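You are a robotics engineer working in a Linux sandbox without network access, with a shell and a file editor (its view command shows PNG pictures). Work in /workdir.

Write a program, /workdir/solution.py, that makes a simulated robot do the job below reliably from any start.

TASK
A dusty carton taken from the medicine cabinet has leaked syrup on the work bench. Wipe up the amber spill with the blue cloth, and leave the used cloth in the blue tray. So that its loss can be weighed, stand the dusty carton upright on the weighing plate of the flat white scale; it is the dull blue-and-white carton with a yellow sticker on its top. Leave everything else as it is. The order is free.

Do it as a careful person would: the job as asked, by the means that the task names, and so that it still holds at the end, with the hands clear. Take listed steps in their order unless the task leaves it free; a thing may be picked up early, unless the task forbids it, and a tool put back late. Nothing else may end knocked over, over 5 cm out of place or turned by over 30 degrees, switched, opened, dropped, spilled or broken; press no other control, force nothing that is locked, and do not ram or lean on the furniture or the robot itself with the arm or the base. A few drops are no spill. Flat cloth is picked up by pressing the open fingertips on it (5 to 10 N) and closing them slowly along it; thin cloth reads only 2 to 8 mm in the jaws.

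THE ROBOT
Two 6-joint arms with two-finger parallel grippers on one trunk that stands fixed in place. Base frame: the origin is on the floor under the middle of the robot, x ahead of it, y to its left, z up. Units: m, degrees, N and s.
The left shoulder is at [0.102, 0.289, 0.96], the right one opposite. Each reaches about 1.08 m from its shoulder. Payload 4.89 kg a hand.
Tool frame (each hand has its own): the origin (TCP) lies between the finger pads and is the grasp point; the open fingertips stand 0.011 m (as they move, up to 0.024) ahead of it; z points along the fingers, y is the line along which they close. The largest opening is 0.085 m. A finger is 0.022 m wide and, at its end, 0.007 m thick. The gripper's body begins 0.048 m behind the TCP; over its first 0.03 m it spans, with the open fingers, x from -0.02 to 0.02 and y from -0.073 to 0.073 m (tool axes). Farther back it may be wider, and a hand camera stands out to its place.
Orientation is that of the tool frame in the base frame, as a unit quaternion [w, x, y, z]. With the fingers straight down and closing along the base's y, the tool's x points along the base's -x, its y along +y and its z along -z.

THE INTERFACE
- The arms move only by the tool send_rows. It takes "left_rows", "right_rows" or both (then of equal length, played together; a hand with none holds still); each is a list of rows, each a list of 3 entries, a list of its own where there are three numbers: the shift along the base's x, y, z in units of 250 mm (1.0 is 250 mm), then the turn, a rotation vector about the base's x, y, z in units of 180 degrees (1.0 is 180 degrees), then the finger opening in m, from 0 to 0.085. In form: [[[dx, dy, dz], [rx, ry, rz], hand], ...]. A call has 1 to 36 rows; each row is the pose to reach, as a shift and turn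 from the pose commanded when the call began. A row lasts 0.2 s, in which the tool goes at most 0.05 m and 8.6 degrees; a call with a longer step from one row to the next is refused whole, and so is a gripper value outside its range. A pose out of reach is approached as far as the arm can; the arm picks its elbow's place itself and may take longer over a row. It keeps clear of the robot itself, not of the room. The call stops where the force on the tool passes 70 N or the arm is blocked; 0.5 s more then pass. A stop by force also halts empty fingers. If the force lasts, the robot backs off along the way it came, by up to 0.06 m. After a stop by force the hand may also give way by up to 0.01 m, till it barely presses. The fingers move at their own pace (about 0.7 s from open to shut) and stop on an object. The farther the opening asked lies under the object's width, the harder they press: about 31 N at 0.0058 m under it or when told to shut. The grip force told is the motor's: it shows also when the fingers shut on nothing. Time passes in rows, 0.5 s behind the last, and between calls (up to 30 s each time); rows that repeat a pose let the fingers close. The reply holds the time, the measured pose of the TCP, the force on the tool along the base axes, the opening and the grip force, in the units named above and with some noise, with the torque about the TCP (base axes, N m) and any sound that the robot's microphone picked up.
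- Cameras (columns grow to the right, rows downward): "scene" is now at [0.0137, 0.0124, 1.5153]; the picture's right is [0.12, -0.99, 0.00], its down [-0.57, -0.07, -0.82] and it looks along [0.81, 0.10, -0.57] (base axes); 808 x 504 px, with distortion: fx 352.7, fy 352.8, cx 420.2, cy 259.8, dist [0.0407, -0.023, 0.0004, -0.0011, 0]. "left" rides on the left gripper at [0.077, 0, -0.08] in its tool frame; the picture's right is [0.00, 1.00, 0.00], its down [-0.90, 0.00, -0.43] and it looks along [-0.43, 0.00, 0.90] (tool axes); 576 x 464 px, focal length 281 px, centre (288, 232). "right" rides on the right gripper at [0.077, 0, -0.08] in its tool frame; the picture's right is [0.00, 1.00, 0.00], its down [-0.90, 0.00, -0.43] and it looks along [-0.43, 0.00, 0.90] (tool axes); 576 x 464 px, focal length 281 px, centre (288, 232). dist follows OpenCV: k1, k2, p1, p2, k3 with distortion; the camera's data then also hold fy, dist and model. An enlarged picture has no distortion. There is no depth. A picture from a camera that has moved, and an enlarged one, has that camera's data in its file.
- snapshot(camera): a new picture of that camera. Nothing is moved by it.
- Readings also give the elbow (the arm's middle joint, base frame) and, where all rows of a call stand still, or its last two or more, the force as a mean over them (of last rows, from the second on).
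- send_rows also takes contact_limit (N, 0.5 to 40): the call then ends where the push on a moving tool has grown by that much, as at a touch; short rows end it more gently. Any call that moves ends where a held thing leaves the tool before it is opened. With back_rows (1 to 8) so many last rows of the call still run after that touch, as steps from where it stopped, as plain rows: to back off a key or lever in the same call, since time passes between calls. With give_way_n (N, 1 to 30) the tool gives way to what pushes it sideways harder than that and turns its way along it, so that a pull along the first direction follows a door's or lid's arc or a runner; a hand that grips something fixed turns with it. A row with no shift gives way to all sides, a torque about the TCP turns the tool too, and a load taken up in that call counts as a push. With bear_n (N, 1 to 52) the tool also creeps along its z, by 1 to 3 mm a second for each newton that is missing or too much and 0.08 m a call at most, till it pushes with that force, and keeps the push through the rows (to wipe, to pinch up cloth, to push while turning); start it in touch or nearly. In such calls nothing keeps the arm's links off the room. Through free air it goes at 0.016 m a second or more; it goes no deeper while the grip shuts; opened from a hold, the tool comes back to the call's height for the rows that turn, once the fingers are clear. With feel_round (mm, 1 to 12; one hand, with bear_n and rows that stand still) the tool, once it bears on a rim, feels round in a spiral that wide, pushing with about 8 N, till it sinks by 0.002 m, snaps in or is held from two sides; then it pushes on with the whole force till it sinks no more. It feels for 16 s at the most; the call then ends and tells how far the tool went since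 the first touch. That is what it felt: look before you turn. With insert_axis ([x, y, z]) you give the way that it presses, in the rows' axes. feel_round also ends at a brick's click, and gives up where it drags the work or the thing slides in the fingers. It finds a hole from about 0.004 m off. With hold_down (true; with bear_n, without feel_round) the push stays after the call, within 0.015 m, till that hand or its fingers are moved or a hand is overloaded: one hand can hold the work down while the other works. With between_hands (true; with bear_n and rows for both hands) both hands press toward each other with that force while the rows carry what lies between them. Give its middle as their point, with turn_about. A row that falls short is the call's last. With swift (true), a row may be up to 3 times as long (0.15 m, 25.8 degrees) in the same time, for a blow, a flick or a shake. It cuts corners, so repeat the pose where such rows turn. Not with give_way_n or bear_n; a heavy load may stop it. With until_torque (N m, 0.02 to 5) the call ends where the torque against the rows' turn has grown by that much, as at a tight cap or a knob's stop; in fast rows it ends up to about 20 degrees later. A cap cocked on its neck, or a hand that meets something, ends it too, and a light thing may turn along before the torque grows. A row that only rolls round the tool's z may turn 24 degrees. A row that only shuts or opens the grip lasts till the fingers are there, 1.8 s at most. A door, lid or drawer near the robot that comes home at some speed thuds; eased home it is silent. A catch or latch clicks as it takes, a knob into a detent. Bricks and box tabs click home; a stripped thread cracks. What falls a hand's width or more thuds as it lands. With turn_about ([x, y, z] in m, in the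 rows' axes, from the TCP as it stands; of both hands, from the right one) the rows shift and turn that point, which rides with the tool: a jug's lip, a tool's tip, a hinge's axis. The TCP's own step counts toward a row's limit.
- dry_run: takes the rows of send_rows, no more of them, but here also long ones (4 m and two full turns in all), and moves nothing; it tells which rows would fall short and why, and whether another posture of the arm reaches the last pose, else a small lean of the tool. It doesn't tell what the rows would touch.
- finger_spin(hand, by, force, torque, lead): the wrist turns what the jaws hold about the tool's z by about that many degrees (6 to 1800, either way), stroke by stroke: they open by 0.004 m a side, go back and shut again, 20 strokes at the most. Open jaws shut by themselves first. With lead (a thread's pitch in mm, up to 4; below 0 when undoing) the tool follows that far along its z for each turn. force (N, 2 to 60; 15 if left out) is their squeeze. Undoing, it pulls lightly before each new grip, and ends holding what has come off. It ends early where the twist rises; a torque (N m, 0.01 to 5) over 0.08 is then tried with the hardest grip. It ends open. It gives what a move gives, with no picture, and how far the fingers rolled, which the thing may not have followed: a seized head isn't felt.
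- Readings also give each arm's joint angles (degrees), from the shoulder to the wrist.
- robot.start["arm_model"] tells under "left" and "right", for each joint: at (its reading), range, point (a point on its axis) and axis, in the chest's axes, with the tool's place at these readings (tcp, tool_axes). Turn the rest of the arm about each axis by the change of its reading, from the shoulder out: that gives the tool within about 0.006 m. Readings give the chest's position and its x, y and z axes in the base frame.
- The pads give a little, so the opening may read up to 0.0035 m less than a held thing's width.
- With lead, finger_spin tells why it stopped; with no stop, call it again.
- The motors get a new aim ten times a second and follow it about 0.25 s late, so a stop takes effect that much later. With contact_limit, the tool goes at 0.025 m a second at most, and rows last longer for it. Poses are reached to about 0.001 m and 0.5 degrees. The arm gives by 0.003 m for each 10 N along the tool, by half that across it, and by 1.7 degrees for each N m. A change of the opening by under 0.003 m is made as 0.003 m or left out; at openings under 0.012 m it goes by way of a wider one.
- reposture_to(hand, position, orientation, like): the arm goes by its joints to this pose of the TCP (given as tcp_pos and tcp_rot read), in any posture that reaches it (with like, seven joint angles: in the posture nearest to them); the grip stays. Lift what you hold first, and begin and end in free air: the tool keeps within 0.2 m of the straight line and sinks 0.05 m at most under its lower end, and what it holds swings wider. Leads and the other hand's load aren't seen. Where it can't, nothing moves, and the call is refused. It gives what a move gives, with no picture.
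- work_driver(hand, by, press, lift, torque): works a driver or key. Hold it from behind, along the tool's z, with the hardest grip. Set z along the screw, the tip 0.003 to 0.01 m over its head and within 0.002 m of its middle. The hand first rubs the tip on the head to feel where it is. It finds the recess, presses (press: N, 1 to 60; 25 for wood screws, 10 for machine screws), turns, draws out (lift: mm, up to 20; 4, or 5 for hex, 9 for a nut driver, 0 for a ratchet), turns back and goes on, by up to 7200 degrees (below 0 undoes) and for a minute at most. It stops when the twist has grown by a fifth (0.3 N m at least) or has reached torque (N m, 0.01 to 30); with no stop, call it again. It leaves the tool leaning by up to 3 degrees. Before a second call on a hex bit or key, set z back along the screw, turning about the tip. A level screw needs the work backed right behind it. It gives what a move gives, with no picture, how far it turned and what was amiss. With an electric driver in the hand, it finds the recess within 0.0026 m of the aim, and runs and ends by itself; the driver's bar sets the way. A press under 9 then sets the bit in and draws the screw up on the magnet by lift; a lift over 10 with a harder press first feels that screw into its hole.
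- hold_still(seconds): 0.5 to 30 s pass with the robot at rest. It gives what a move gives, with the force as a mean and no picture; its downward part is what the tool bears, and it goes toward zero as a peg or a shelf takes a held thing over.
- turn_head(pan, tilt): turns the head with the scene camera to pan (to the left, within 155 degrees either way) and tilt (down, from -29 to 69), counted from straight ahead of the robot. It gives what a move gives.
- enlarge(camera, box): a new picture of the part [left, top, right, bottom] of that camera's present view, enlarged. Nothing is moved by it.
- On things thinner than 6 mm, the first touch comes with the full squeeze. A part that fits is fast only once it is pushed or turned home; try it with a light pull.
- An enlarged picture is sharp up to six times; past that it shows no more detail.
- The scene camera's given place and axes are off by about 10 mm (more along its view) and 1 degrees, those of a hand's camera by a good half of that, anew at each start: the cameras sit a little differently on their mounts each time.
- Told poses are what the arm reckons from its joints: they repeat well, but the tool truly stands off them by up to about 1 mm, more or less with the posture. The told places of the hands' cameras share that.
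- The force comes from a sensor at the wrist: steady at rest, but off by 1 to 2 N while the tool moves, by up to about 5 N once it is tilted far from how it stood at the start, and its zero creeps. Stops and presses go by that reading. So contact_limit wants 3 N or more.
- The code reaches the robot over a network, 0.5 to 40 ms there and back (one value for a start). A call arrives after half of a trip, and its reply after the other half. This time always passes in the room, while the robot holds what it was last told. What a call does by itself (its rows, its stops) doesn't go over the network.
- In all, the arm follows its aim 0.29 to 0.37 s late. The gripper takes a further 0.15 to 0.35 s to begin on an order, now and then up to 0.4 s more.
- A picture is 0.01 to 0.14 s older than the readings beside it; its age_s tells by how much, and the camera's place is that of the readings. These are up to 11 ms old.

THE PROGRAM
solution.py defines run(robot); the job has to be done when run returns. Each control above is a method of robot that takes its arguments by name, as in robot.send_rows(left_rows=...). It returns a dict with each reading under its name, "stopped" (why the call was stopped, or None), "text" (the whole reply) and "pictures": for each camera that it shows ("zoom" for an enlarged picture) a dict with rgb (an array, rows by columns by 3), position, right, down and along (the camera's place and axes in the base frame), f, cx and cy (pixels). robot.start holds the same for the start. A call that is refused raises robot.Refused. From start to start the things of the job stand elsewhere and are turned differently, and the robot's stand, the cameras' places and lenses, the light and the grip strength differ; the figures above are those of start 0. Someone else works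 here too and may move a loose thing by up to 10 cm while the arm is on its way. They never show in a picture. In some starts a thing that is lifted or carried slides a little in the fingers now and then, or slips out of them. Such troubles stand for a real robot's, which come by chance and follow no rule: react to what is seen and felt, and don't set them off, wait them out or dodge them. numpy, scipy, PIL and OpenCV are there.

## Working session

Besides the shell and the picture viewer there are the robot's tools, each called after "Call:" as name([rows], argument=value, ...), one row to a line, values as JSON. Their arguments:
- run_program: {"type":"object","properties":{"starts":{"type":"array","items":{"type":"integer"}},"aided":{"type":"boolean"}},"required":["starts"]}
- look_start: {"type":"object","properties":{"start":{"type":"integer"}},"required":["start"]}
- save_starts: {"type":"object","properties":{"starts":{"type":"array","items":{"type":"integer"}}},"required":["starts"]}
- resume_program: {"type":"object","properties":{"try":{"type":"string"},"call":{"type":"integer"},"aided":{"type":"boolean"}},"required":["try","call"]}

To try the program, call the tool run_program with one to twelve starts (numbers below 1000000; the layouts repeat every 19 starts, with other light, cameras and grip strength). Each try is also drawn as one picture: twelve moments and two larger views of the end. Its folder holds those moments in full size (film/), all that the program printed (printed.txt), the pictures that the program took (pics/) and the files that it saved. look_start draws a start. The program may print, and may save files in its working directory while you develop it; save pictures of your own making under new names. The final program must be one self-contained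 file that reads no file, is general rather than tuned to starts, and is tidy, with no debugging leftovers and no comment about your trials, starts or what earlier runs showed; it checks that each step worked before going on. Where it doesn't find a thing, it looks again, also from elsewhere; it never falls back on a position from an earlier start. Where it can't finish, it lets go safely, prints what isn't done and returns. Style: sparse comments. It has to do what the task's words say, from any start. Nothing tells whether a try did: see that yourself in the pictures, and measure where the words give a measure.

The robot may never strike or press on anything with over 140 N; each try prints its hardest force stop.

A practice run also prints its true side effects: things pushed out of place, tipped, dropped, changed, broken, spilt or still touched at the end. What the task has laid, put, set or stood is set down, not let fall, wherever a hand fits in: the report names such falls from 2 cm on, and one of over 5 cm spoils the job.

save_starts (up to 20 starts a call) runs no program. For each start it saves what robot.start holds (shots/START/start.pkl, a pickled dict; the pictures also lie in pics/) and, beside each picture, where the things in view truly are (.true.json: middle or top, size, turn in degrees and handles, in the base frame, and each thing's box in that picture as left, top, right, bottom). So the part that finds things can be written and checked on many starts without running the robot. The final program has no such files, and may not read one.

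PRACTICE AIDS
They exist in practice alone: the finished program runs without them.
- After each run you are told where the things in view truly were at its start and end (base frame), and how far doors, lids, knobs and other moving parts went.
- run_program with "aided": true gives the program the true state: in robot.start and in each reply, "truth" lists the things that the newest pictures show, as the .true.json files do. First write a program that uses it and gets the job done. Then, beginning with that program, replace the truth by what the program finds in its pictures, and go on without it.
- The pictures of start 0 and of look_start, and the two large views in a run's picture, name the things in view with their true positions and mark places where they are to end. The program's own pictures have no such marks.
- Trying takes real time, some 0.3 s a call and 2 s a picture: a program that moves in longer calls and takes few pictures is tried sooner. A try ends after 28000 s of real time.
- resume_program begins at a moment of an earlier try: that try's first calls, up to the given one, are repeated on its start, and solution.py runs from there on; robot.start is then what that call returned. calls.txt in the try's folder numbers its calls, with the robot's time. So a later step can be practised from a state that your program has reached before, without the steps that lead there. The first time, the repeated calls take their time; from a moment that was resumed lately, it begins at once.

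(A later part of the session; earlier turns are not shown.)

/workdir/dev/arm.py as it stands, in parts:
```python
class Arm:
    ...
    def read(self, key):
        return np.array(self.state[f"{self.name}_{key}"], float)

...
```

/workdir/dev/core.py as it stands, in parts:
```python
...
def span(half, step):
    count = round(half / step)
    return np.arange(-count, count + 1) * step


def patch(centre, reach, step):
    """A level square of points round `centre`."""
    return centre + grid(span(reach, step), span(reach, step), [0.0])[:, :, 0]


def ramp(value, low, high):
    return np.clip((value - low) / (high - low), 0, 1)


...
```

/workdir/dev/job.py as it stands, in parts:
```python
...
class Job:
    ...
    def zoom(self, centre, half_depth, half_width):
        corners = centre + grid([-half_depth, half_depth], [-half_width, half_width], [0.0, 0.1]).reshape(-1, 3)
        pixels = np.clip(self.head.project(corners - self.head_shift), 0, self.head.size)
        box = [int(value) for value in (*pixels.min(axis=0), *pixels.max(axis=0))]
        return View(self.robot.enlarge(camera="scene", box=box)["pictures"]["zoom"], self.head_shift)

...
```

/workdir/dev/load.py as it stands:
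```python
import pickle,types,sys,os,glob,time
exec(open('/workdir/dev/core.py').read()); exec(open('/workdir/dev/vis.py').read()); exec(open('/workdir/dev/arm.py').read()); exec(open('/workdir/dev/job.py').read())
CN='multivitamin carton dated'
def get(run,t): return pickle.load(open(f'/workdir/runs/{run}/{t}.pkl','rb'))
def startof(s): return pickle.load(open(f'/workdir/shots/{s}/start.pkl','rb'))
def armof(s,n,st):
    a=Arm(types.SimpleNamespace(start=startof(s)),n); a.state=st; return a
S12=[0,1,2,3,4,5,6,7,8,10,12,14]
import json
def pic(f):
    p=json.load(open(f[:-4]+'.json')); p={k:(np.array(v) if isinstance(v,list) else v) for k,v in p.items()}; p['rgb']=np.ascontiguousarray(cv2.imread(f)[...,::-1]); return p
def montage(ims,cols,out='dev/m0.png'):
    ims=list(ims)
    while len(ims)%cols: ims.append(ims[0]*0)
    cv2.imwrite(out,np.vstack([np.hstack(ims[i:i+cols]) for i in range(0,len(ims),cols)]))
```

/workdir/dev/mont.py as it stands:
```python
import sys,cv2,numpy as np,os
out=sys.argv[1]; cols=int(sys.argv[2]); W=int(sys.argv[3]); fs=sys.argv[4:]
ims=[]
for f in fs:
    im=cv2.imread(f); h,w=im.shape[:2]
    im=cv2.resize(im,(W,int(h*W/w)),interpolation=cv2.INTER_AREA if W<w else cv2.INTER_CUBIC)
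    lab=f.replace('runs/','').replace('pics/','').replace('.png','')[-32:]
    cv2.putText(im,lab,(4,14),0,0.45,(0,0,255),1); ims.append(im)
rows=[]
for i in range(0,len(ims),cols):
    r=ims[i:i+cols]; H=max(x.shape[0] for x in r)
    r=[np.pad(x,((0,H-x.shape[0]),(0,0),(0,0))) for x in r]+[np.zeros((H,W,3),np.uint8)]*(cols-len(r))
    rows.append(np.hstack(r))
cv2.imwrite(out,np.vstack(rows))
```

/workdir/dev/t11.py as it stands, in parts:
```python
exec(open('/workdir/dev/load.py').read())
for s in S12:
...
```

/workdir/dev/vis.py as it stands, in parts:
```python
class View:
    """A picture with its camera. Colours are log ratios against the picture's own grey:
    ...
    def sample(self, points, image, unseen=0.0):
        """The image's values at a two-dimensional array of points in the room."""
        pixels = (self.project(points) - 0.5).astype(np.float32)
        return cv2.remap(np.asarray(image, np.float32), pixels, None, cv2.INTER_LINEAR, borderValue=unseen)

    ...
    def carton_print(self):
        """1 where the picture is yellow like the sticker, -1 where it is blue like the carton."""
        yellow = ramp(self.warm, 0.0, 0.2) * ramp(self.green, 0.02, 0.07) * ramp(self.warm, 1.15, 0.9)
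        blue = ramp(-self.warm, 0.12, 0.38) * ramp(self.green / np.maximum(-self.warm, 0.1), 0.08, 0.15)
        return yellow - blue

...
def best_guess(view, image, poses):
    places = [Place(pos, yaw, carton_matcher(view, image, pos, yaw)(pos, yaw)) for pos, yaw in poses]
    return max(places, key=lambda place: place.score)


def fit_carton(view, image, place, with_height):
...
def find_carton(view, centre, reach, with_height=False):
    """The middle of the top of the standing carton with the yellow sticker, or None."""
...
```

Call:
run_program(starts=[114,115,116,117,118,121,123,124,125,126,128,129], aided=true)

```text
start 114: the program ran to its end; ended at 444 s after 253 calls; force stops 0; side effects: none; picture: runs/007_start114/film.png
truly, at the start (base frame, m): cleaning cloth middle [1.009, 0.152, 0.81], its own corners [[1.099, 0.102, 0.804], [0.96, 0.07, 0.801], [0.896, 0.189, 0.801], [1.063, 0.244, 0.801]], 51% lying open; blue stock tray middle [0.72, 0.435, 0.825], turned 157.0 degrees; multivitamin carton dated 01/27 middle [0.658, 0.131, 0.855], turned 33.0 degrees; bench scale pan top [0.74, -0.248, 0.818], turned 180.0 degrees; bench scale tare button middle [0.685, -0.144, 0.819], slid to -0.0 (shut 0.0, open 0.002); bench scale middle [0.74, -0.23, 0.809], turned 180.0 degrees; vitamin C syrup carton flap middle [0.94, 0.39, 0.915], turned to -0.0 degrees (shut 0.0, open 170.0); multivitamin carton flap middle [0.94, 0.3, 0.911], turned to -0.0 degrees (shut 0.0, open 170.0); opened vitamin C syrup carton middle [0.94, 0.39, 0.857], turned -94.0 degrees; opened multivitamin carton middle [0.94, 0.3, 0.855], turned -90.0 degrees
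truly, at the end (base frame, m): cleaning cloth middle [0.736, 0.438, 0.818], its own corners [[0.802, 0.445, 0.814], [0.71, 0.441, 0.805], [0.722, 0.391, 0.805], [0.737, 0.473, 0.805]], 23% lying open; blue stock tray middle [0.72, 0.435, 0.825], turned 157.0 degrees; multivitamin carton dated 01/27 middle [0.742, -0.213, 0.873], turned 30.0 degrees; bench scale pan top [0.74, -0.248, 0.818], turned -180.0 degrees
truly, parts that move: bench scale tare button slides from 0 (shut) to 2 (open) mm: -0 at the start, -0 to -0 on the way, -0 at the end; vitamin C syrup carton flap turns from 0 (shut) to 170 (open) degrees: -0 at the start, -0 to -0 on the way, -0 at the end; multivitamin carton flap turns from 0 (shut) to 170 (open) degrees: -0 at the start, -0 to -0 on the way, -0 at the end; middle bench drawer slides from 0 (shut) to 320 (open) mm: 0 at the start, 0 to 0 on the way, 0 at the end; cough syrup carton flap turns from 0 (shut) to 170 (open) degrees: 125 at the start, 125 to 125 on the way, 125 at the end; left bench drawer slides from 0 (shut) to 320 (open) mm: 0 at the start, 0 to 0 on the way, 0 at the end; spray bottle trigger turns from 0 (shut) to 20 (open) degrees: -0 at the start, -0 to -0 on the way, -0 at the end; hand rub pump slides from 0 (shut) to 13 (open) mm: -0 at the start, -0 to -0 on the way, -0 at the end
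Not done: wiping up the spill (syrup is left on the bench).

start 115: the program ran to its end; ended at 228 s after 126 calls; force stops 0; side effects: none; picture: runs/007_start115/film.png
truly, at the start (base frame, m): cleaning cloth middle [1.059, 0.152, 0.81], its own corners [[1.149, 0.102, 0.804], [1.01, 0.07, 0.801], [0.946, 0.189, 0.801], [1.113, 0.244, 0.801]], 51% lying open; blue stock tray middle [0.763, 0.425, 0.825], turned -174.0 degrees; multivitamin carton dated 01/27 middle [0.723, -0.051, 0.855], turned -8.0 degrees; bench scale pan top [0.79, -0.248, 0.818], turned 180.0 degrees; bench scale tare button middle [0.735, -0.144, 0.819], slid to -0.0 (shut 0.0, open 0.002); bench scale middle [0.79, -0.23, 0.809], turned 180.0 degrees
truly, at the end (base frame, m): cleaning cloth middle [0.765, 0.422, 0.817], its own corners [[0.83, 0.453, 0.805], [0.721, 0.385, 0.805], [0.682, 0.374, 0.806], [0.736, 0.457, 0.805]], 31% lying open; blue stock tray middle [0.761, 0.428, 0.825], turned -175.0 degrees; multivitamin carton dated 01/27 middle [0.788, -0.248, 0.873], turned -7.0 degrees; bench scale pan top [0.79, -0.248, 0.818], turned -180.0 degrees
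truly, parts that move: bench scale tare button slides from 0 (shut) to 2 (open) mm: -0 at the start, -0 to -0 on the way, -0 at the end; middle bench drawer slides from 0 (shut) to 320 (open) mm: 0 at the start, 0 to 0 on the way, 0 at the end; multivitamin carton flap turns from 0 (shut) to 170 (open) degrees: -0 at the start, -0 to -0 on the way, -0 at the end; vitamin C syrup carton flap turns from 0 (shut) to 170 (open) degrees: -0 at the start, -0 to -0 on the way, -0 at the end; cough syrup carton flap turns from 0 (shut) to 170 (open) degrees: 125 at the start, 125 to 125 on the way, 125 at the end; left bench drawer slides from 0 (shut) to 320 (open) mm: 0 at the start, 0 to 0 on the way, 0 at the end; spray bottle trigger turns from 0 (shut) to 20 (open) degrees: -0 at the start, -0 to -0 on the way, -0 at the end; hand rub pump slides from 0 (shut) to 13 (open) mm: -0 at the start, -0 to -0 on the way, -0 at the end

start 116: the program ran to its end; ended at 213 s after 132 calls; force stops 0; side effects: none; picture: runs/007_start116/film.png
truly, at the start (base frame, m): cleaning cloth middle [1.009, 0.202, 0.81], its own corners [[1.099, 0.152, 0.804], [0.96, 0.12, 0.801], [0.897, 0.238, 0.801], [1.063, 0.294, 0.801]], 51% lying open; blue stock tray middle [0.693, 0.532, 0.825], turned 175.0 degrees; multivitamin carton dated 01/27 middle [0.653, 0.012, 0.855], turned -165.0 degrees; bench scale pan top [0.74, -0.198, 0.818], turned 180.0 degrees; bench scale tare button middle [0.685, -0.094, 0.819], slid to -0.0 (shut 0.0, open 0.002); bench scale middle [0.74, -0.18, 0.809], turned 180.0 degrees
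truly, at the end (base frame, m): cleaning cloth middle [0.697, 0.527, 0.817], its own corners [[0.767, 0.543, 0.808], [0.649, 0.521, 0.805], [0.626, 0.481, 0.805], [0.695, 0.552, 0.805]], 28% lying open; blue stock tray middle [0.693, 0.532, 0.825], turned 175.0 degrees; multivitamin carton dated 01/27 middle [0.742, -0.163, 0.873], turned -165.0 degrees; bench scale pan top [0.74, -0.198, 0.818], turned 180.0 degrees
truly, parts that move: bench scale tare button slides from 0 (shut) to 2 (open) mm: -0 at the start, -0 to -0 on the way, -0 at the end; middle bench drawer slides from 0 (shut) to 320 (open) mm: 0 at the start, 0 to 0 on the way, 0 at the end; multivitamin carton flap turns from 0 (shut) to 170 (open) degrees: -0 at the start, -0 to -0 on the way, -0 at the end; vitamin C syrup carton flap turns from 0 (shut) to 170 (open) degrees: -0 at the start, -0 to -0 on the way, -0 at the end; cough syrup carton flap turns from 0 (shut) to 170 (open) degrees: 125 at the start, 125 to 125 on the way, 125 at the end; left bench drawer slides from 0 (shut) to 320 (open) mm: 0 at the start, 0 to 0 on the way, 0 at the end; spray bottle trigger turns from 0 (shut) to 20 (open) degrees: -0 at the start, -0 to -0 on the way, -0 at the end; hand rub pump slides from 0 (shut) to 13 (open) mm: -0 at the start, -0 to -0 on the way, -0 at the end

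start 117: the program ran to its end; ended at 222 s after 127 calls; force stops 0; side effects: none; picture: runs/007_start117/film.png
truly, at the start (base frame, m): cleaning cloth middle [1.009, 0.152, 0.81], its own corners [[1.099, 0.102, 0.804], [0.96, 0.07, 0.801], [0.897, 0.188, 0.801], [1.063, 0.244, 0.801]], 51% lying open; blue stock tray middle [0.724, 0.415, 0.825], turned -11.0 degrees; multivitamin carton dated 01/27 middle [0.639, 0.049, 0.855], turned 33.0 degrees; bench scale pan top [0.74, -0.248, 0.818], turned 180.0 degrees; bench scale tare button middle [0.685, -0.144, 0.819], slid to -0.0 (shut 0.0, open 0.002); bench scale middle [0.74, -0.23, 0.809], turned 180.0 degrees
truly, at the end (base frame, m): cleaning cloth middle [0.732, 0.411, 0.819], its own corners [[0.814, 0.4, 0.805], [0.697, 0.406, 0.805], [0.715, 0.366, 0.805], [0.726, 0.446, 0.805]], 21% lying open; blue stock tray middle [0.724, 0.415, 0.825], turned -11.0 degrees; multivitamin carton dated 01/27 middle [0.74, -0.247, 0.873], turned 33.0 degrees; bench scale pan top [0.74, -0.248, 0.818], turned 180.0 degrees
truly, parts that move: bench scale tare button slides from 0 (shut) to 2 (open) mm: -0 at the start, -0 to -0 on the way, -0 at the end; middle bench drawer slides from 0 (shut) to 320 (open) mm: 0 at the start, 0 to 0 on the way, 0 at the end; multivitamin carton flap turns from 0 (shut) to 170 (open) degrees: -0 at the start, -0 to -0 on the way, -0 at the end; left bench drawer slides from 0 (shut) to 320 (open) mm: 0 at the start, 0 to 0 on the way, 0 at the end; vitamin C syrup carton flap turns from 0 (shut) to 170 (open) degrees: -0 at the start, -0 to -0 on the way, -0 at the end; cough syrup carton flap turns from 0 (shut) to 170 (open) degrees: 125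 at the start, 125 to 125 on the way, 125 at the end; spray bottle trigger turns from 0 (shut) to 20 (open) degrees: -0 at the start, -0 to -0 on the way, -0 at the end; hand rub pump slides from 0 (shut) to 13 (open) mm: -0 at the start, -0 to -0 on the way, -0 at the end

start 118: the program ran to its end; ended at 209 s after 119 calls; force stops 0; side effects: none; picture: runs/007_start118/film.png
truly, at the start (base frame, m): cleaning cloth middle [1.009, 0.102, 0.81], its own corners [[1.099, 0.052, 0.804], [0.96, 0.02, 0.801], [0.897, 0.138, 0.801], [1.063, 0.194, 0.801]], 51% lying open; blue stock tray middle [0.74, 0.39, 0.825], turned -166.0 degrees; multivitamin carton dated 01/27 middle [0.668, 0.085, 0.855], turned 62.0 degrees; bench scale pan top [0.74, -0.298, 0.818], turned 180.0 degrees; bench scale tare button middle [0.685, -0.194, 0.819], slid to -0.0 (shut 0.0, open 0.002); bench scale middle [0.74, -0.28, 0.809], turned 180.0 degrees; multivitamin carton middle [0.94, -0.28, 0.855], turned -86.0 degrees; multivitamin carton middle [0.935, -0.19, 0.855], turned -97.0 degrees; vitamin C syrup carton middle [0.932, -0.37, 0.857], turned -79.0 degrees; middle bench drawer middle [0.815, -0.19, 0.678], slid to 0.0 (shut 0.0, open 0.32); cough syrup carton middle [1.03, -0.24, 0.853], turned -93.0 degrees
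truly, at the end (base frame, m): cleaning cloth middle [0.745, 0.399, 0.818], its own corners [[0.815, 0.414, 0.805], [0.687, 0.394, 0.805], [0.639, 0.42, 0.823], [0.736, 0.417, 0.805]], 25% lying open; blue stock tray middle [0.74, 0.39, 0.825], turned -166.0 degrees; multivitamin carton dated 01/27 middle [0.74, -0.298, 0.873], turned 61.0 degrees; bench scale pan top [0.74, -0.298, 0.818], turned 180.0 degrees
truly, parts that move: bench scale tare button slides from 0 (shut) to 2 (open) mm: -0 at the start, -0 to -0 on the way, -0 at the end; middle bench drawer slides from 0 (shut) to 320 (open) mm: 0 at the start, 0 to 0 on the way, 0 at the end; multivitamin carton flap turns from 0 (shut) to 170 (open) degrees: -0 at the start, -0 to -0 on the way, -0 at the end; vitamin C syrup carton flap turns from 0 (shut) to 170 (open) degrees: -0 at the start, -0 to -0 on the way, -0 at the end; left bench drawer slides from 0 (shut) to 320 (open) mm: 0 at the start, 0 to 0 on the way, 0 at the end; cough syrup carton flap turns from 0 (shut) to 170 (open) degrees: 125 at the start, 125 to 125 on the way, 125 at the end; spray bottle trigger turns from 0 (shut) to 20 (open) degrees: -0 at the start, -0 to -0 on the way, -0 at the end; hand rub pump slides from 0 (shut) to 13 (open) mm: -0 at the start, -0 to -0 on the way, -0 at the end

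start 121: the program ran to its end; ended at 281 s after 164 calls; force stops 0; side effects: none; picture: runs/007_start121/film.png
truly, at the start (base frame, m): cleaning cloth middle [1.009, 0.202, 0.81], its own corners [[1.099, 0.152, 0.804], [0.96, 0.12, 0.801], [0.896, 0.239, 0.801], [1.063, 0.294, 0.801]], 51% lying open; blue stock tray middle [0.726, 0.49, 0.825], turned -168.0 degrees; multivitamin carton dated 01/27 middle [0.854, 0.069, 0.855], turned -125.0 degrees; bench scale pan top [0.74, -0.198, 0.818], turned 180.0 degrees; bench scale tare button middle [0.685, -0.094, 0.819], slid to -0.0 (shut 0.0, open 0.002); bench scale middle [0.74, -0.18, 0.809], turned 180.0 degrees
truly, at the end (base frame, m): cleaning cloth middle [0.734, 0.49, 0.816], its own corners [[0.816, 0.506, 0.807], [0.686, 0.487, 0.808], [0.634, 0.482, 0.805], [0.739, 0.522, 0.805]], 31% lying open; blue stock tray middle [0.726, 0.49, 0.825], turned -168.0 degrees; multivitamin carton dated 01/27 middle [0.739, -0.195, 0.873], turned -124.0 degrees; bench scale pan top [0.74, -0.198, 0.818], turned -180.0 degrees
truly, parts that move: bench scale tare button slides from 0 (shut) to 2 (open) mm: -0 at the start, -0 to -0 on the way, -0 at the end; middle bench drawer slides from 0 (shut) to 320 (open) mm: 0 at the start, 0 to 0 on the way, 0 at the end; multivitamin carton flap turns from 0 (shut) to 170 (open) degrees: -0 at the start, -0 to -0 on the way, -0 at the end; spray bottle trigger turns from 0 (shut) to 20 (open) degrees: -0 at the start, -0 to -0 on the way, -0 at the end; cough syrup carton flap turns from 0 (shut) to 170 (open) degrees: 125 at the start, 125 to 125 on the way, 125 at the end; vitamin C syrup carton flap turns from 0 (shut) to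 170 (open) degrees: -0 at the start, -0 to -0 on the way, -0 at the end; left bench drawer slides from 0 (shut) to 320 (open) mm: 0 at the start, 0 to 0 on the way, 0 at the end; hand rub pump slides from 0 (shut) to 13 (open) mm: -0 at the start, -0 to -0 on the way, -0 at the end

start 123: the program ran to its end; ended at 192 s after 108 calls; force stops 0; side effects: none; picture: runs/007_start123/film.png
truly, at the start (base frame, m): cleaning cloth middle [1.009, 0.152, 0.81], its own corners [[1.099, 0.102, 0.804], [0.96, 0.07, 0.801], [0.896, 0.189, 0.801], [1.063, 0.244, 0.801]], 51% lying open; blue stock tray middle [0.768, 0.478, 0.825], turned 1.0 degrees; multivitamin carton dated 01/27 middle [0.814, -0.045, 0.855], turned -14.0 degrees; bench scale pan top [0.74, -0.248, 0.818], turned 180.0 degrees; bench scale tare button middle [0.685, -0.144, 0.819], slid to -0.0 (shut 0.0, open 0.002); bench scale middle [0.74, -0.23, 0.809], turned 180.0 degrees
truly, at the end (base frame, m): cleaning cloth middle [0.769, 0.479, 0.818], its own corners [[0.813, 0.536, 0.805], [0.739, 0.454, 0.805], [0.745, 0.403, 0.805], [0.776, 0.51, 0.807]], 24% lying open; blue stock tray middle [0.768, 0.478, 0.825], turned 1.0 degrees; multivitamin carton dated 01/27 middle [0.74, -0.248, 0.873], turned -14.0 degrees; bench scale pan top [0.74, -0.248, 0.818], turned -180.0 degrees
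truly, parts that move: bench scale tare button slides from 0 (shut) to 2 (open) mm: -0 at the start, -0 to -0 on the way, -0 at the end; middle bench drawer slides from 0 (shut) to 320 (open) mm: 0 at the start, 0 to 0 on the way, 0 at the end; multivitamin carton flap turns from 0 (shut) to 170 (open) degrees: -0 at the start, -0 to -0 on the way, -0 at the end; spray bottle trigger turns from 0 (shut) to 20 (open) degrees: -0 at the start, -0 to -0 on the way, -0 at the end; vitamin C syrup carton flap turns from 0 (shut) to 170 (open) degrees: -0 at the start, -0 to -0 on the way, -0 at the end; cough syrup carton flap turns from 0 (shut) to 170 (open) degrees: 125 at the start, 125 to 125 on the way, 125 at the end; left bench drawer slides from 0 (shut) to 320 (open) mm: 0 at the start, 0 to 0 on the way, 0 at the end; hand rub pump slides from 0 (shut) to 13 (open) mm: -0 at the start, -0 to -0 on the way, -0 at the end

start 124: the program ran to its end; ended at 223 s after 123 calls; force stops 0; side effects: none; picture: runs/007_start124/film.png
truly, at the start (base frame, m): cleaning cloth middle [1.009, 0.102, 0.81], its own corners [[1.099, 0.052, 0.804], [0.96, 0.02, 0.801], [0.897, 0.138, 0.801], [1.063, 0.194, 0.801]], 51% lying open; blue stock tray middle [0.693, 0.341, 0.825], turned -176.0 degrees; multivitamin carton dated 01/27 middle [0.888, -0.055, 0.855], turned -94.0 degrees; bench scale pan top [0.74, -0.298, 0.818], turned 180.0 degrees; bench scale tare button middle [0.685, -0.194, 0.819], slid to -0.0 (shut 0.0, open 0.002); bench scale middle [0.74, -0.28, 0.809], turned 180.0 degrees
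truly, at the end (base frame, m): cleaning cloth middle [0.696, 0.34, 0.817], its own corners [[0.742, 0.38, 0.805], [0.643, 0.303, 0.81], [0.61, 0.397, 0.805], [0.694, 0.353, 0.805]], 27% lying open; blue stock tray middle [0.693, 0.341, 0.825], turned -176.0 degrees; multivitamin carton dated 01/27 middle [0.737, -0.301, 0.873], turned -93.0 degrees; bench scale pan top [0.74, -0.298, 0.818], turned 180.0 degrees
truly, parts that move: bench scale tare button slides from 0 (shut) to 2 (open) mm: -0 at the start, -0 to -0 on the way, -0 at the end; middle bench drawer slides from 0 (shut) to 320 (open) mm: 0 at the start, 0 to 0 on the way, 0 at the end; multivitamin carton flap turns from 0 (shut) to 170 (open) degrees: -0 at the start, -0 to -0 on the way, -0 at the end; spray bottle trigger turns from 0 (shut) to 20 (open) degrees: -0 at the start, -0 to -0 on the way, -0 at the end; vitamin C syrup carton flap turns from 0 (shut) to 170 (open) degrees: -0 at the start, -0 to -0 on the way, -0 at the end; cough syrup carton flap turns from 0 (shut) to 170 (open) degrees: 125 at the start, 125 to 125 on the way, 125 at the end; left bench drawer slides from 0 (shut) to 320 (open) mm: 0 at the start, 0 to 0 on the way, 0 at the end; hand rub pump slides from 0 (shut) to 13 (open) mm: -0 at the start, -0 to -0 on the way, -0 at the end

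start 125: the program ran to its end; ended at 194 s after 110 calls; force stops 0; side effects: none; picture: runs/007_start125/film.png
truly, at the start (base frame, m): cleaning cloth middle [1.009, 0.152, 0.81], its own corners [[1.099, 0.102, 0.804], [0.96, 0.07, 0.801], [0.897, 0.188, 0.801], [1.063, 0.244, 0.801]], 51% lying open; blue stock tray middle [0.774, 0.45, 0.825], turned 171.0 degrees; multivitamin carton dated 01/27 middle [0.701, 0.015, 0.855], turned 125.0 degrees; bench scale pan top [0.74, -0.248, 0.818], turned 180.0 degrees; bench scale tare button middle [0.685, -0.144, 0.819], slid to -0.0 (shut 0.0, open 0.002); bench scale middle [0.74, -0.23, 0.809], turned 180.0 degrees; multivitamin carton middle [0.935, -0.14, 0.855], turned -97.0 degrees; multivitamin carton middle [0.94, -0.23, 0.855], turned -86.0 degrees; vitamin C syrup carton middle [0.932, -0.32, 0.857], turned -79.0 degrees; multivitamin carton flap middle [0.94, 0.3, 0.911], turned to -0.0 degrees (shut 0.0, open 170.0); vitamin C syrup carton flap middle [0.94, 0.39, 0.915], turned to -0.0 degrees (shut 0.0, open 170.0)
truly, at the end (base frame, m): cleaning cloth middle [0.784, 0.446, 0.817], its own corners [[0.843, 0.465, 0.805], [0.739, 0.448, 0.809], [0.755, 0.376, 0.809], [0.775, 0.48, 0.805]], 26% lying open; blue stock tray middle [0.774, 0.45, 0.825], turned 171.0 degrees; multivitamin carton dated 01/27 middle [0.74, -0.246, 0.873], turned 124.0 degrees; bench scale pan top [0.74, -0.248, 0.818], turned 180.0 degrees
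truly, parts that move: bench scale tare button slides from 0 (shut) to 2 (open) mm: -0 at the start, -0 to -0 on the way, -0 at the end; multivitamin carton flap turns from 0 (shut) to 170 (open) degrees: -0 at the start, -0 to -0 on the way, -0 at the end; vitamin C syrup carton flap turns from 0 (shut) to 170 (open) degrees: -0 at the start, -0 to -0 on the way, -0 at the end; middle bench drawer slides from 0 (shut) to 320 (open) mm: 0 at the start, 0 to 0 on the way, 0 at the end; left bench drawer slides from 0 (shut) to 320 (open) mm: 0 at the start, 0 to 0 on the way, 0 at the end; cough syrup carton flap turns from 0 (shut) to 170 (open) degrees: 125 at the start, 125 to 125 on the way, 125 at the end; spray bottle trigger turns from 0 (shut) to 20 (open) degrees: -0 at the start, -0 to -0 on the way, -0 at the end; hand rub pump slides from 0 (shut) to 13 (open) mm: -0 at the start, -0 to -0 on the way, -0 at the end

start 126: the program ran to its end; ended at 206 s after 115 calls; force stops 0; side effects: none; picture: runs/007_start126/film.png
truly, at the start (base frame, m): cleaning cloth middle [1.059, 0.152, 0.81], its own corners [[1.149, 0.102, 0.804], [1.01, 0.07, 0.801], [0.946, 0.189, 0.801], [1.113, 0.244, 0.801]], 51% lying open; blue stock tray middle [0.754, 0.432, 0.825], turned 171.0 degrees; multivitamin carton dated 01/27 middle [0.943, -0.038, 0.855], turned 70.0 degrees; bench scale pan top [0.79, -0.248, 0.818], turned 180.0 degrees; bench scale tare button middle [0.735, -0.144, 0.819], slid to -0.0 (shut 0.0, open 0.002); bench scale middle [0.79, -0.23, 0.809], turned 180.0 degrees
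truly, at the end (base frame, m): cleaning cloth middle [0.757, 0.436, 0.819], its own corners [[0.806, 0.474, 0.805], [0.717, 0.443, 0.805], [0.698, 0.398, 0.805], [0.743, 0.448, 0.805]], 25% lying open; blue stock tray middle [0.754, 0.432, 0.825], turned 171.0 degrees; multivitamin carton dated 01/27 middle [0.789, -0.248, 0.873], turned 71.0 degrees; bench scale pan top [0.79, -0.248, 0.818], turned 180.0 degrees
truly, parts that move: bench scale tare button slides from 0 (shut) to 2 (open) mm: -0 at the start, -0 to -0 on the way, -0 at the end; middle bench drawer slides from 0 (shut) to 320 (open) mm: 0 at the start, 0 to 0 on the way, 0 at the end; multivitamin carton flap turns from 0 (shut) to 170 (open) degrees: -0 at the start, -0 to -0 on the way, -0 at the end; spray bottle trigger turns from 0 (shut) to 20 (open) degrees: -0 at the start, -0 to -0 on the way, -0 at the end; vitamin C syrup carton flap turns from 0 (shut) to 170 (open) degrees: -0 at the start, -0 to -0 on the way, -0 at the end; cough syrup carton flap turns from 0 (shut) to 170 (open) degrees: 125 at the start, 125 to 125 on the way, 125 at the end; left bench drawer slides from 0 (shut) to 320 (open) mm: 0 at the start, 0 to 0 on the way, 0 at the end; hand rub pump slides from 0 (shut) to 13 (open) mm: -0 at the start, -0 to -0 on the way, -0 at the end

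start 128: the program ran to its end; ended at 188 s after 106 calls; force stops 0; side effects: none; picture: runs/007_start128/film.png
truly, at the start (base frame, m): cleaning cloth middle [1.059, 0.102, 0.81], its own corners [[1.149, 0.052, 0.804], [1.01, 0.02, 0.801], [0.946, 0.139, 0.801], [1.113, 0.194, 0.801]], 51% lying open; blue stock tray middle [0.76, 0.394, 0.825], turned 10.0 degrees; multivitamin carton dated 01/27 middle [0.806, -0.111, 0.855], turned -30.0 degrees; bench scale pan top [0.79, -0.298, 0.818], turned 180.0 degrees; bench scale tare button middle [0.735, -0.194, 0.819], slid to -0.0 (shut 0.0, open 0.002); bench scale middle [0.79, -0.28, 0.809], turned 180.0 degrees
truly, at the end (base frame, m): cleaning cloth middle [0.767, 0.376, 0.817], its own corners [[0.837, 0.395, 0.81], [0.731, 0.382, 0.805], [0.732, 0.316, 0.812], [0.747, 0.412, 0.805]], 25% lying open; blue stock tray middle [0.76, 0.394, 0.825], turned 10.0 degrees; multivitamin carton dated 01/27 middle [0.788, -0.297, 0.873], turned -30.0 degrees; bench scale pan top [0.79, -0.298, 0.818], turned -180.0 degrees
truly, parts that move: bench scale tare button slides from 0 (shut) to 2 (open) mm: -0 at the start, -0 to -0 on the way, -0 at the end; middle bench drawer slides from 0 (shut) to 320 (open) mm: 0 at the start, 0 to 0 on the way, 0 at the end; multivitamin carton flap turns from 0 (shut) to 170 (open) degrees: -0 at the start, -0 to -0 on the way, -0 at the end; vitamin C syrup carton flap turns from 0 (shut) to 170 (open) degrees: -0 at the start, -0 to -0 on the way, -0 at the end; cough syrup carton flap turns from 0 (shut) to 170 (open) degrees: 125 at the start, 125 to 125 on the way, 125 at the end; left bench drawer slides from 0 (shut) to 320 (open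) mm: 0 at the start, 0 to 0 on the way, 0 at the end

start 129: the program ran to its end; ended at 196 s after 106 calls; force stops 0; side effects: none; picture: runs/007_start129/film.png
truly, at the start (base frame, m): cleaning cloth middle [1.009, 0.152, 0.81], its own corners [[1.099, 0.102, 0.804], [0.96, 0.07, 0.801], [0.897, 0.188, 0.801], [1.063, 0.244, 0.801]], 51% lying open; blue stock tray middle [0.716, 0.385, 0.825], turned 161.0 degrees; multivitamin carton dated 01/27 middle [0.78, -0.065, 0.855], turned -73.0 degrees; bench scale pan top [0.74, -0.248, 0.818], turned 180.0 degrees; bench scale tare button middle [0.685, -0.144, 0.819], slid to -0.0 (shut 0.0, open 0.002); bench scale middle [0.74, -0.23, 0.809], turned 180.0 degrees; multivitamin carton middle [0.94, -0.23, 0.855], turned -86.0 degrees; vitamin C syrup carton middle [0.932, -0.32, 0.857], turned -79.0 degrees; multivitamin carton middle [0.935, -0.14, 0.855], turned -97.0 degrees
truly, at the end (base frame, m): cleaning cloth middle [0.729, 0.377, 0.818], its own corners [[0.761, 0.424, 0.805], [0.703, 0.372, 0.805], [0.692, 0.324, 0.805], [0.708, 0.413, 0.805]], 25% lying open; blue stock tray middle [0.716, 0.385, 0.825], turned 161.0 degrees; multivitamin carton dated 01/27 middle [0.739, -0.25, 0.873], turned -73.0 degrees; bench scale pan top [0.74, -0.248, 0.818], turned 180.0 degrees
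truly, parts that move: bench scale tare button slides from 0 (shut) to 2 (open) mm: -0 at the start, -0 to -0 on the way, -0 at the end; middle bench drawer slides from 0 (shut) to 320 (open) mm: 0 at the start, 0 to 0 on the way, 0 at the end; multivitamin carton flap turns from 0 (shut) to 170 (open) degrees: -0 at the start, -0 to -0 on the way, -0 at the end; spray bottle trigger turns from 0 (shut) to 20 (open) degrees: -0 at the start, -0 to -0 on the way, -0 at the end; vitamin C syrup carton flap turns from 0 (shut) to 170 (open) degrees: -0 at the start, -0 to -0 on the way, -0 at the end; cough syrup carton flap turns from 0 (shut) to 170 (open) degrees: 125 at the start, 125 to 125 on the way, 125 at the end; left bench drawer slides from 0 (shut) to 320 (open) mm: 0 at the start, 0 to 0 on the way, 0 at the end; hand rub pump slides from 0 (shut) to 13 (open) mm: -0 at the start, -0 to -0 on the way, -0 at the end
```

```bash
cd /workdir; cat > dev/brief.sh <<'E'
#!/bin/bash
for d in /workdir/runs/$1_start*; do echo "$(basename $d): $(grep '!!!' $d/log.txt | cut -c5-60 | tr '\n' ';') puddles: $(grep ' puddles' $d/log.txt | awk '{n=gsub(/\[/,"")-1; printf n" "}') $(grep -m1 plan_pinch $d/log.txt | grep -o 'tool.*') $(grep -m1 'bear_n.: 6' $d/log.txt | grep -o 'w 0.[0-9]*')"; done
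E
chmod +x dev/brief.sh; dev/brief.sh 007; grep "find_scale\|puddles" runs/007_start114/log.txt | cut -c1-130; grep "find_scale" runs/007_start116/log.txt | cut -c1-130 | head -4; grep -B7 -m1 "TRUTH blue stock tra (\[0.76[12]" runs/007_start115/log.txt | cut -c1-140
```

```text
007_start114: Retry the carton is not where it was seen;Retry the carton is not where it was seen;Retry the carton is not where it was seen;Retry the carton is not where it was seen;Retry the carton is not where it was seen;Retry the carton is not where it was seen;Retry the carton is not where it was seen;Retry the carton is not where it was seen;Unfinished the carton is not where it was seen;Unfinished syrup is left on the bench; puddles: 5 3 1 1 2 1 1 1 2 1  tool(-16,20)] w 0.0059
007_start115:  puddles: 1 4 2 0 0  tool(-15,35)] w 0.0068
007_start116:  puddles: 1 3 0 0  tool(2,15)] w 0.0072
007_start117:  puddles: 1 3 2 0 0  tool(-16,20)] w 0.0052
007_start118:  puddles: 1 2 1 0 0  tool(-3,25)] w 0.0072
007_start121: Retry the carton slid in the fingers;Retry the carton slid in the fingers; puddles: 1 4 0 0  tool(2,20)] w 0.0066
007_start123:  puddles: 1 3 0 0  tool(-15,20)] w 0.0088
007_start124:  puddles: 1 5 1 0 0  tool(-3,25)] w 0.0051
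007_start125:  puddles: 1 3 0 0  tool(-15,20)] w 0.0112
007_start126:  puddles: 1 5 0 0  tool(-15,35)] w 0.0101
007_start128:  puddles: 1 3 0 0  tool(-18,35)] w 0.0111
007_start129:  puddles: 1 3 0 0  tool(-16,20)] w 0.0067
    find_scale P([ 0.726 -0.222  0.818] 90 s0.62)
    find_scale P([ 0.738 -0.232  0.818] 90 s0.50)
    find_scale P([ 0.726 -0.222  0.818] 90 s0.62)
    find_scale P([ 0.738 -0.232  0.818] 90 s0.52)
    find_scale P([ 0.726 -0.222  0.818] 90 s0.62)
    find_scale P([ 0.738 -0.232  0.818] 90 s0.52)
    find_scale P([ 0.726 -0.222  0.818] 90 s0.62)
    find_scale P([ 0.738 -0.232  0.818] 90 s0.51)
    find_scale P([ 0.726 -0.222  0.818] 90 s0.62)
    find_scale P([ 0.738 -0.232  0.818] 90 s0.52)
    find_scale P([ 0.726 -0.222  0.818] 90 s0.62)
    find_scale P([ 0.738 -0.232  0.818] 90 s0.52)
    find_scale P([ 0.726 -0.222  0.818] 90 s0.62)
    find_scale P([ 0.738 -0.232  0.818] 90 s0.52)
    find_scale P([ 0.726 -0.222  0.818] 90 s0.62)
    find_scale P([ 0.738 -0.232  0.818] 90 s0.52)
    puddles [[0.771 0.108 0.8  ], [0.793 0.145 0.8  ], [0.782 0.149 0.8  ], [0.774 0.132 0.8  ], [0.796 0.158 0.8  ]]
    puddles [[0.717 0.104 0.8  ], [0.747 0.055 0.8  ], [0.777 0.143 0.8  ]]
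    puddles [[0.776 0.142 0.8  ]]
    puddles [[0.776 0.142 0.8  ]]
    puddles [[0.776 0.142 0.8  ], [0.766 0.148 0.8  ]]
    puddles [[0.777 0.143 0.8  ]]
    puddles [[0.776 0.142 0.8  ]]
    puddles [[0.776 0.142 0.8  ]]
    puddles [[0.777 0.143 0.8  ], [0.765 0.148 0.8  ]]
    puddles [[0.776 0.143 0.8  ]]
    find_scale P([ 0.732 -0.222  0.818] 90 s0.64)
    find_scale P([ 0.738 -0.232  0.818] 90 s0.51)
    find_scale P([ 0.738 -0.23   0.818] 90 s0.22)
    find_scale None
    find_scale None
    find_scale None
    find_scale P([ 0.738 -0.23   0.818] 88 s0.31)
    find_scale P([ 0.766 -0.252  0.818] 0 s0.21)
    find_scale P([ 0.742 -0.23   0.818] 90 s0.32)
    find_scale P([ 0.738 -0.23   0.818] 90 s0.31)
    find_scale P([ 0.74  -0.23   0.818] 90 s0.43)
    find_scale P([ 0.75  -0.192  0.818] 90 s0.44)
    find_scale P([ 0.74  -0.182  0.818] 90 s0.51)
    find_scale None
    find_scale None
      TRUTH cleaning cloth ([0.76, 0.231, 0.97], None, None)
 90  152.3 l 6  [0.7568, 0.2324, 0.8493] F [-0.6, 0.3, 0.7] w 0.0059  
      TRUTH cleaning cloth ([0.763, 0.227, 0.825], None, None)
 91  154.3 l 11 {'contact_limit': 5} [0.7576, 0.2325, 0.8311] F [-0.9, 1.1, 0.9] w 0.0059 stopped in row 7 (left hand): the force on the too
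      TRUTH cleaning cloth ([0.763, 0.227, 0.816], None, None)
 92  158.9 l 20 {'bear_n': 8} [0.7464, 0.228, 0.8281] F [-2.1, 2.8, 6.9] w 0.0065  
      TRUTH cleaning cloth ([0.756, 0.222, 0.814], None, None)
      TRUTH blue stock tra ([0.761, 0.428, 0.825], -175.0, 0)
```

```bash
cd /workdir; grep -v "cleaning cloth" runs/007_start114/log.txt | sed -n 9,24p | cut -c1-130;  grep "find_scale" runs/007_start116/log.txt | cut -c1-130 | sed -n 5,9p; grep " puddles" runs/007_start115/log.txt | cut -c1-150; Z() { ls runs/007_start$1/pics/*$2.png | sed -n $3p; }; python3 dev/mont.py dev/m0.png 4 480 $(Z 114 right 3) $(Z 114 zoom 28) $(Z 114 zoom 32) $(Z 114 zoom 37) $(Z 115 zoom 7) $(Z 115 zoom 8) $(Z 115 zoom 9) $(Z 115 zoom 11)
```

```text
    find_carton P([ 0.459 -0.147  0.91 ] 81 s0.51)
  6 enlarge {'camera': 'scene', 'box': [155, 178, 679, 354]}
    find_scale P([ 0.726 -0.222  0.818] 90 s0.62)
  7 enlarge {'camera': 'scene', 'box': [155, 178, 679, 354]}
  8   12.7 r 13  [0.7254, -0.2221, 1.048] F [-0.4, 0.2, 0.3] w 0.0851  
  9 snapshot {'camera': 'right'}
    mount [-0.001  0.004  0.001]
    find_carton None
    find_scale P([ 0.738 -0.232  0.818] 90 s0.50)
    plan_grasp [right, [ 0.459 -0.147  0.884], tool(-9,-0), tool(-9,-0)]
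 10   16.0 r 8  [0.4594, -0.1474, 1.0504] F [0.0, 0.2, 0.5] w 0.0851  
 11 snapshot {'camera': 'right'}
    find_carton None
!!! Retry the carton is not where it was seen
 12   19.6 r 12  [0.4501, -0.5703, 1.1502] F [-0.3, 0.3, 0.1] w 0.0851  
 13 enlarge {'camera': 'scene', 'box': [155, 178, 679, 354]}
    find_scale P([ 0.74  -0.18   0.818] -88 s0.33)
    find_scale P([ 0.768 -0.158  0.818] 0 s0.21)
    find_scale P([ 0.74  -0.18   0.818] 90 s0.34)
    find_scale P([ 0.742 -0.18   0.818] 90 s0.34)
    find_scale P([ 0.74  -0.18   0.818] 90 s0.42)
    puddles [[0.819 0.111 0.8  ]]
    puddles [[0.859 0.11  0.8  ], [0.77  0.117 0.8  ], [0.829 0.074 0.8  ], [0.83  0.187 0.8  ]]
    puddles [[0.757 0.233 0.8  ], [0.789 0.063 0.8  ]]
    puddles []
    puddles []
```

View /workdir/dev/m0.png

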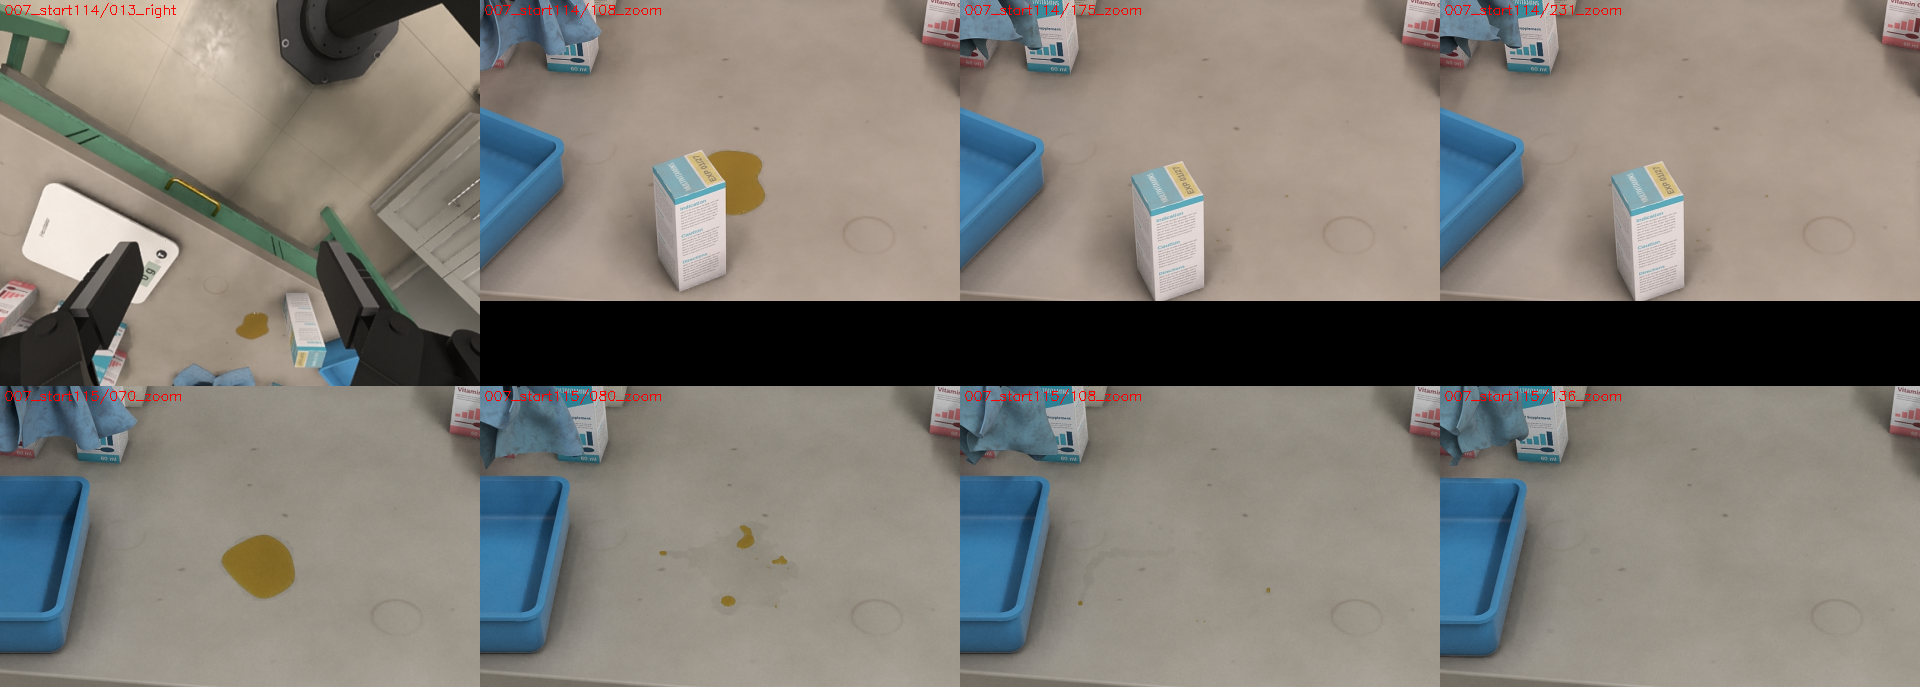

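```bash
cd /workdir; grep -v "cleaning cloth" runs/007_start121/log.txt | grep -B4 '!!!' | cut -c1-125; cat > dev/t12.py <<'E'
exec(open('/workdir/dev/load.py').read())
f=sorted(glob.glob('runs/007_start114/pics/*zoom.png'))[0]
p=pic(f); v=View(p); im=v.carton_print()
pts=patch(np.array([0.65,0.14,0.91]),0.1,0.0007)[::-1,::-1]
a=np.dstack([v.sample(pts,p['rgb'][...,k]) for k in (2,1,0)]).astype(np.uint8)
b=cv2.applyColorMap(((v.sample(pts,im)+1)*127).astype(np.uint8),cv2.COLORMAP_JET)
c=cv2.applyColorMap((ramp(v.sample(pts,v.warm),0,1.5)*255).astype(np.uint8),cv2.COLORMAP_JET)
montage([a,b,c],3)
print(find_carton(v,np.array([0.65,0.14,0.91]),0.1))
g=best_guess(v,im,[(np.array([0.645+x,0.14+y,0.91]),303) for x in span(0.03,0.003) for y in span(0.03,0.003)]); print(g,fit_carton(v,im,g,False))
E
python3 dev/t12.py
```

```text
      TRUTH multivitamin c ([0.826, 0.003, 0.855], -125.0, 1)
 28 snapshot {'camera': 'left'}
      TRUTH multivitamin c ([0.826, 0.003, 0.856], -125.0, 1)
    carton_in_hand P([0.828 0.003 0.91 ] 145 s0.79)
!!! Retry the carton slid in the fingers
--
 52   74.5 r 11 {'contact_limit': 3} [0.8123, -0.0303, 0.9142] F [-1.0, -0.9, 0.0] w 0.0451 stopped in row 9 (right hand): th
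      TRUTH multivitamin c ([0.81, -0.028, 0.855], -124.0, 1)
 53 snapshot {'camera': 'right'}
    carton_in_hand P([ 0.812 -0.03   0.905] 145 s0.82)
!!! Retry the carton slid in the fingers
Place(pos=array([0.64935533, 0.13532032, 0.91      ]), yaw=np.float64(303.32668521617313), score=np.float64(0.7963206839877386))
Place(pos=array([0.651, 0.137, 0.91 ]), yaw=303, score=np.float64(0.748890414664179)) Place(pos=array([0.64938768, 0.13532985, 0.91      ]), yaw=np.float64(303.42915079908613), score=np.float64(0.7966859339120096))
```

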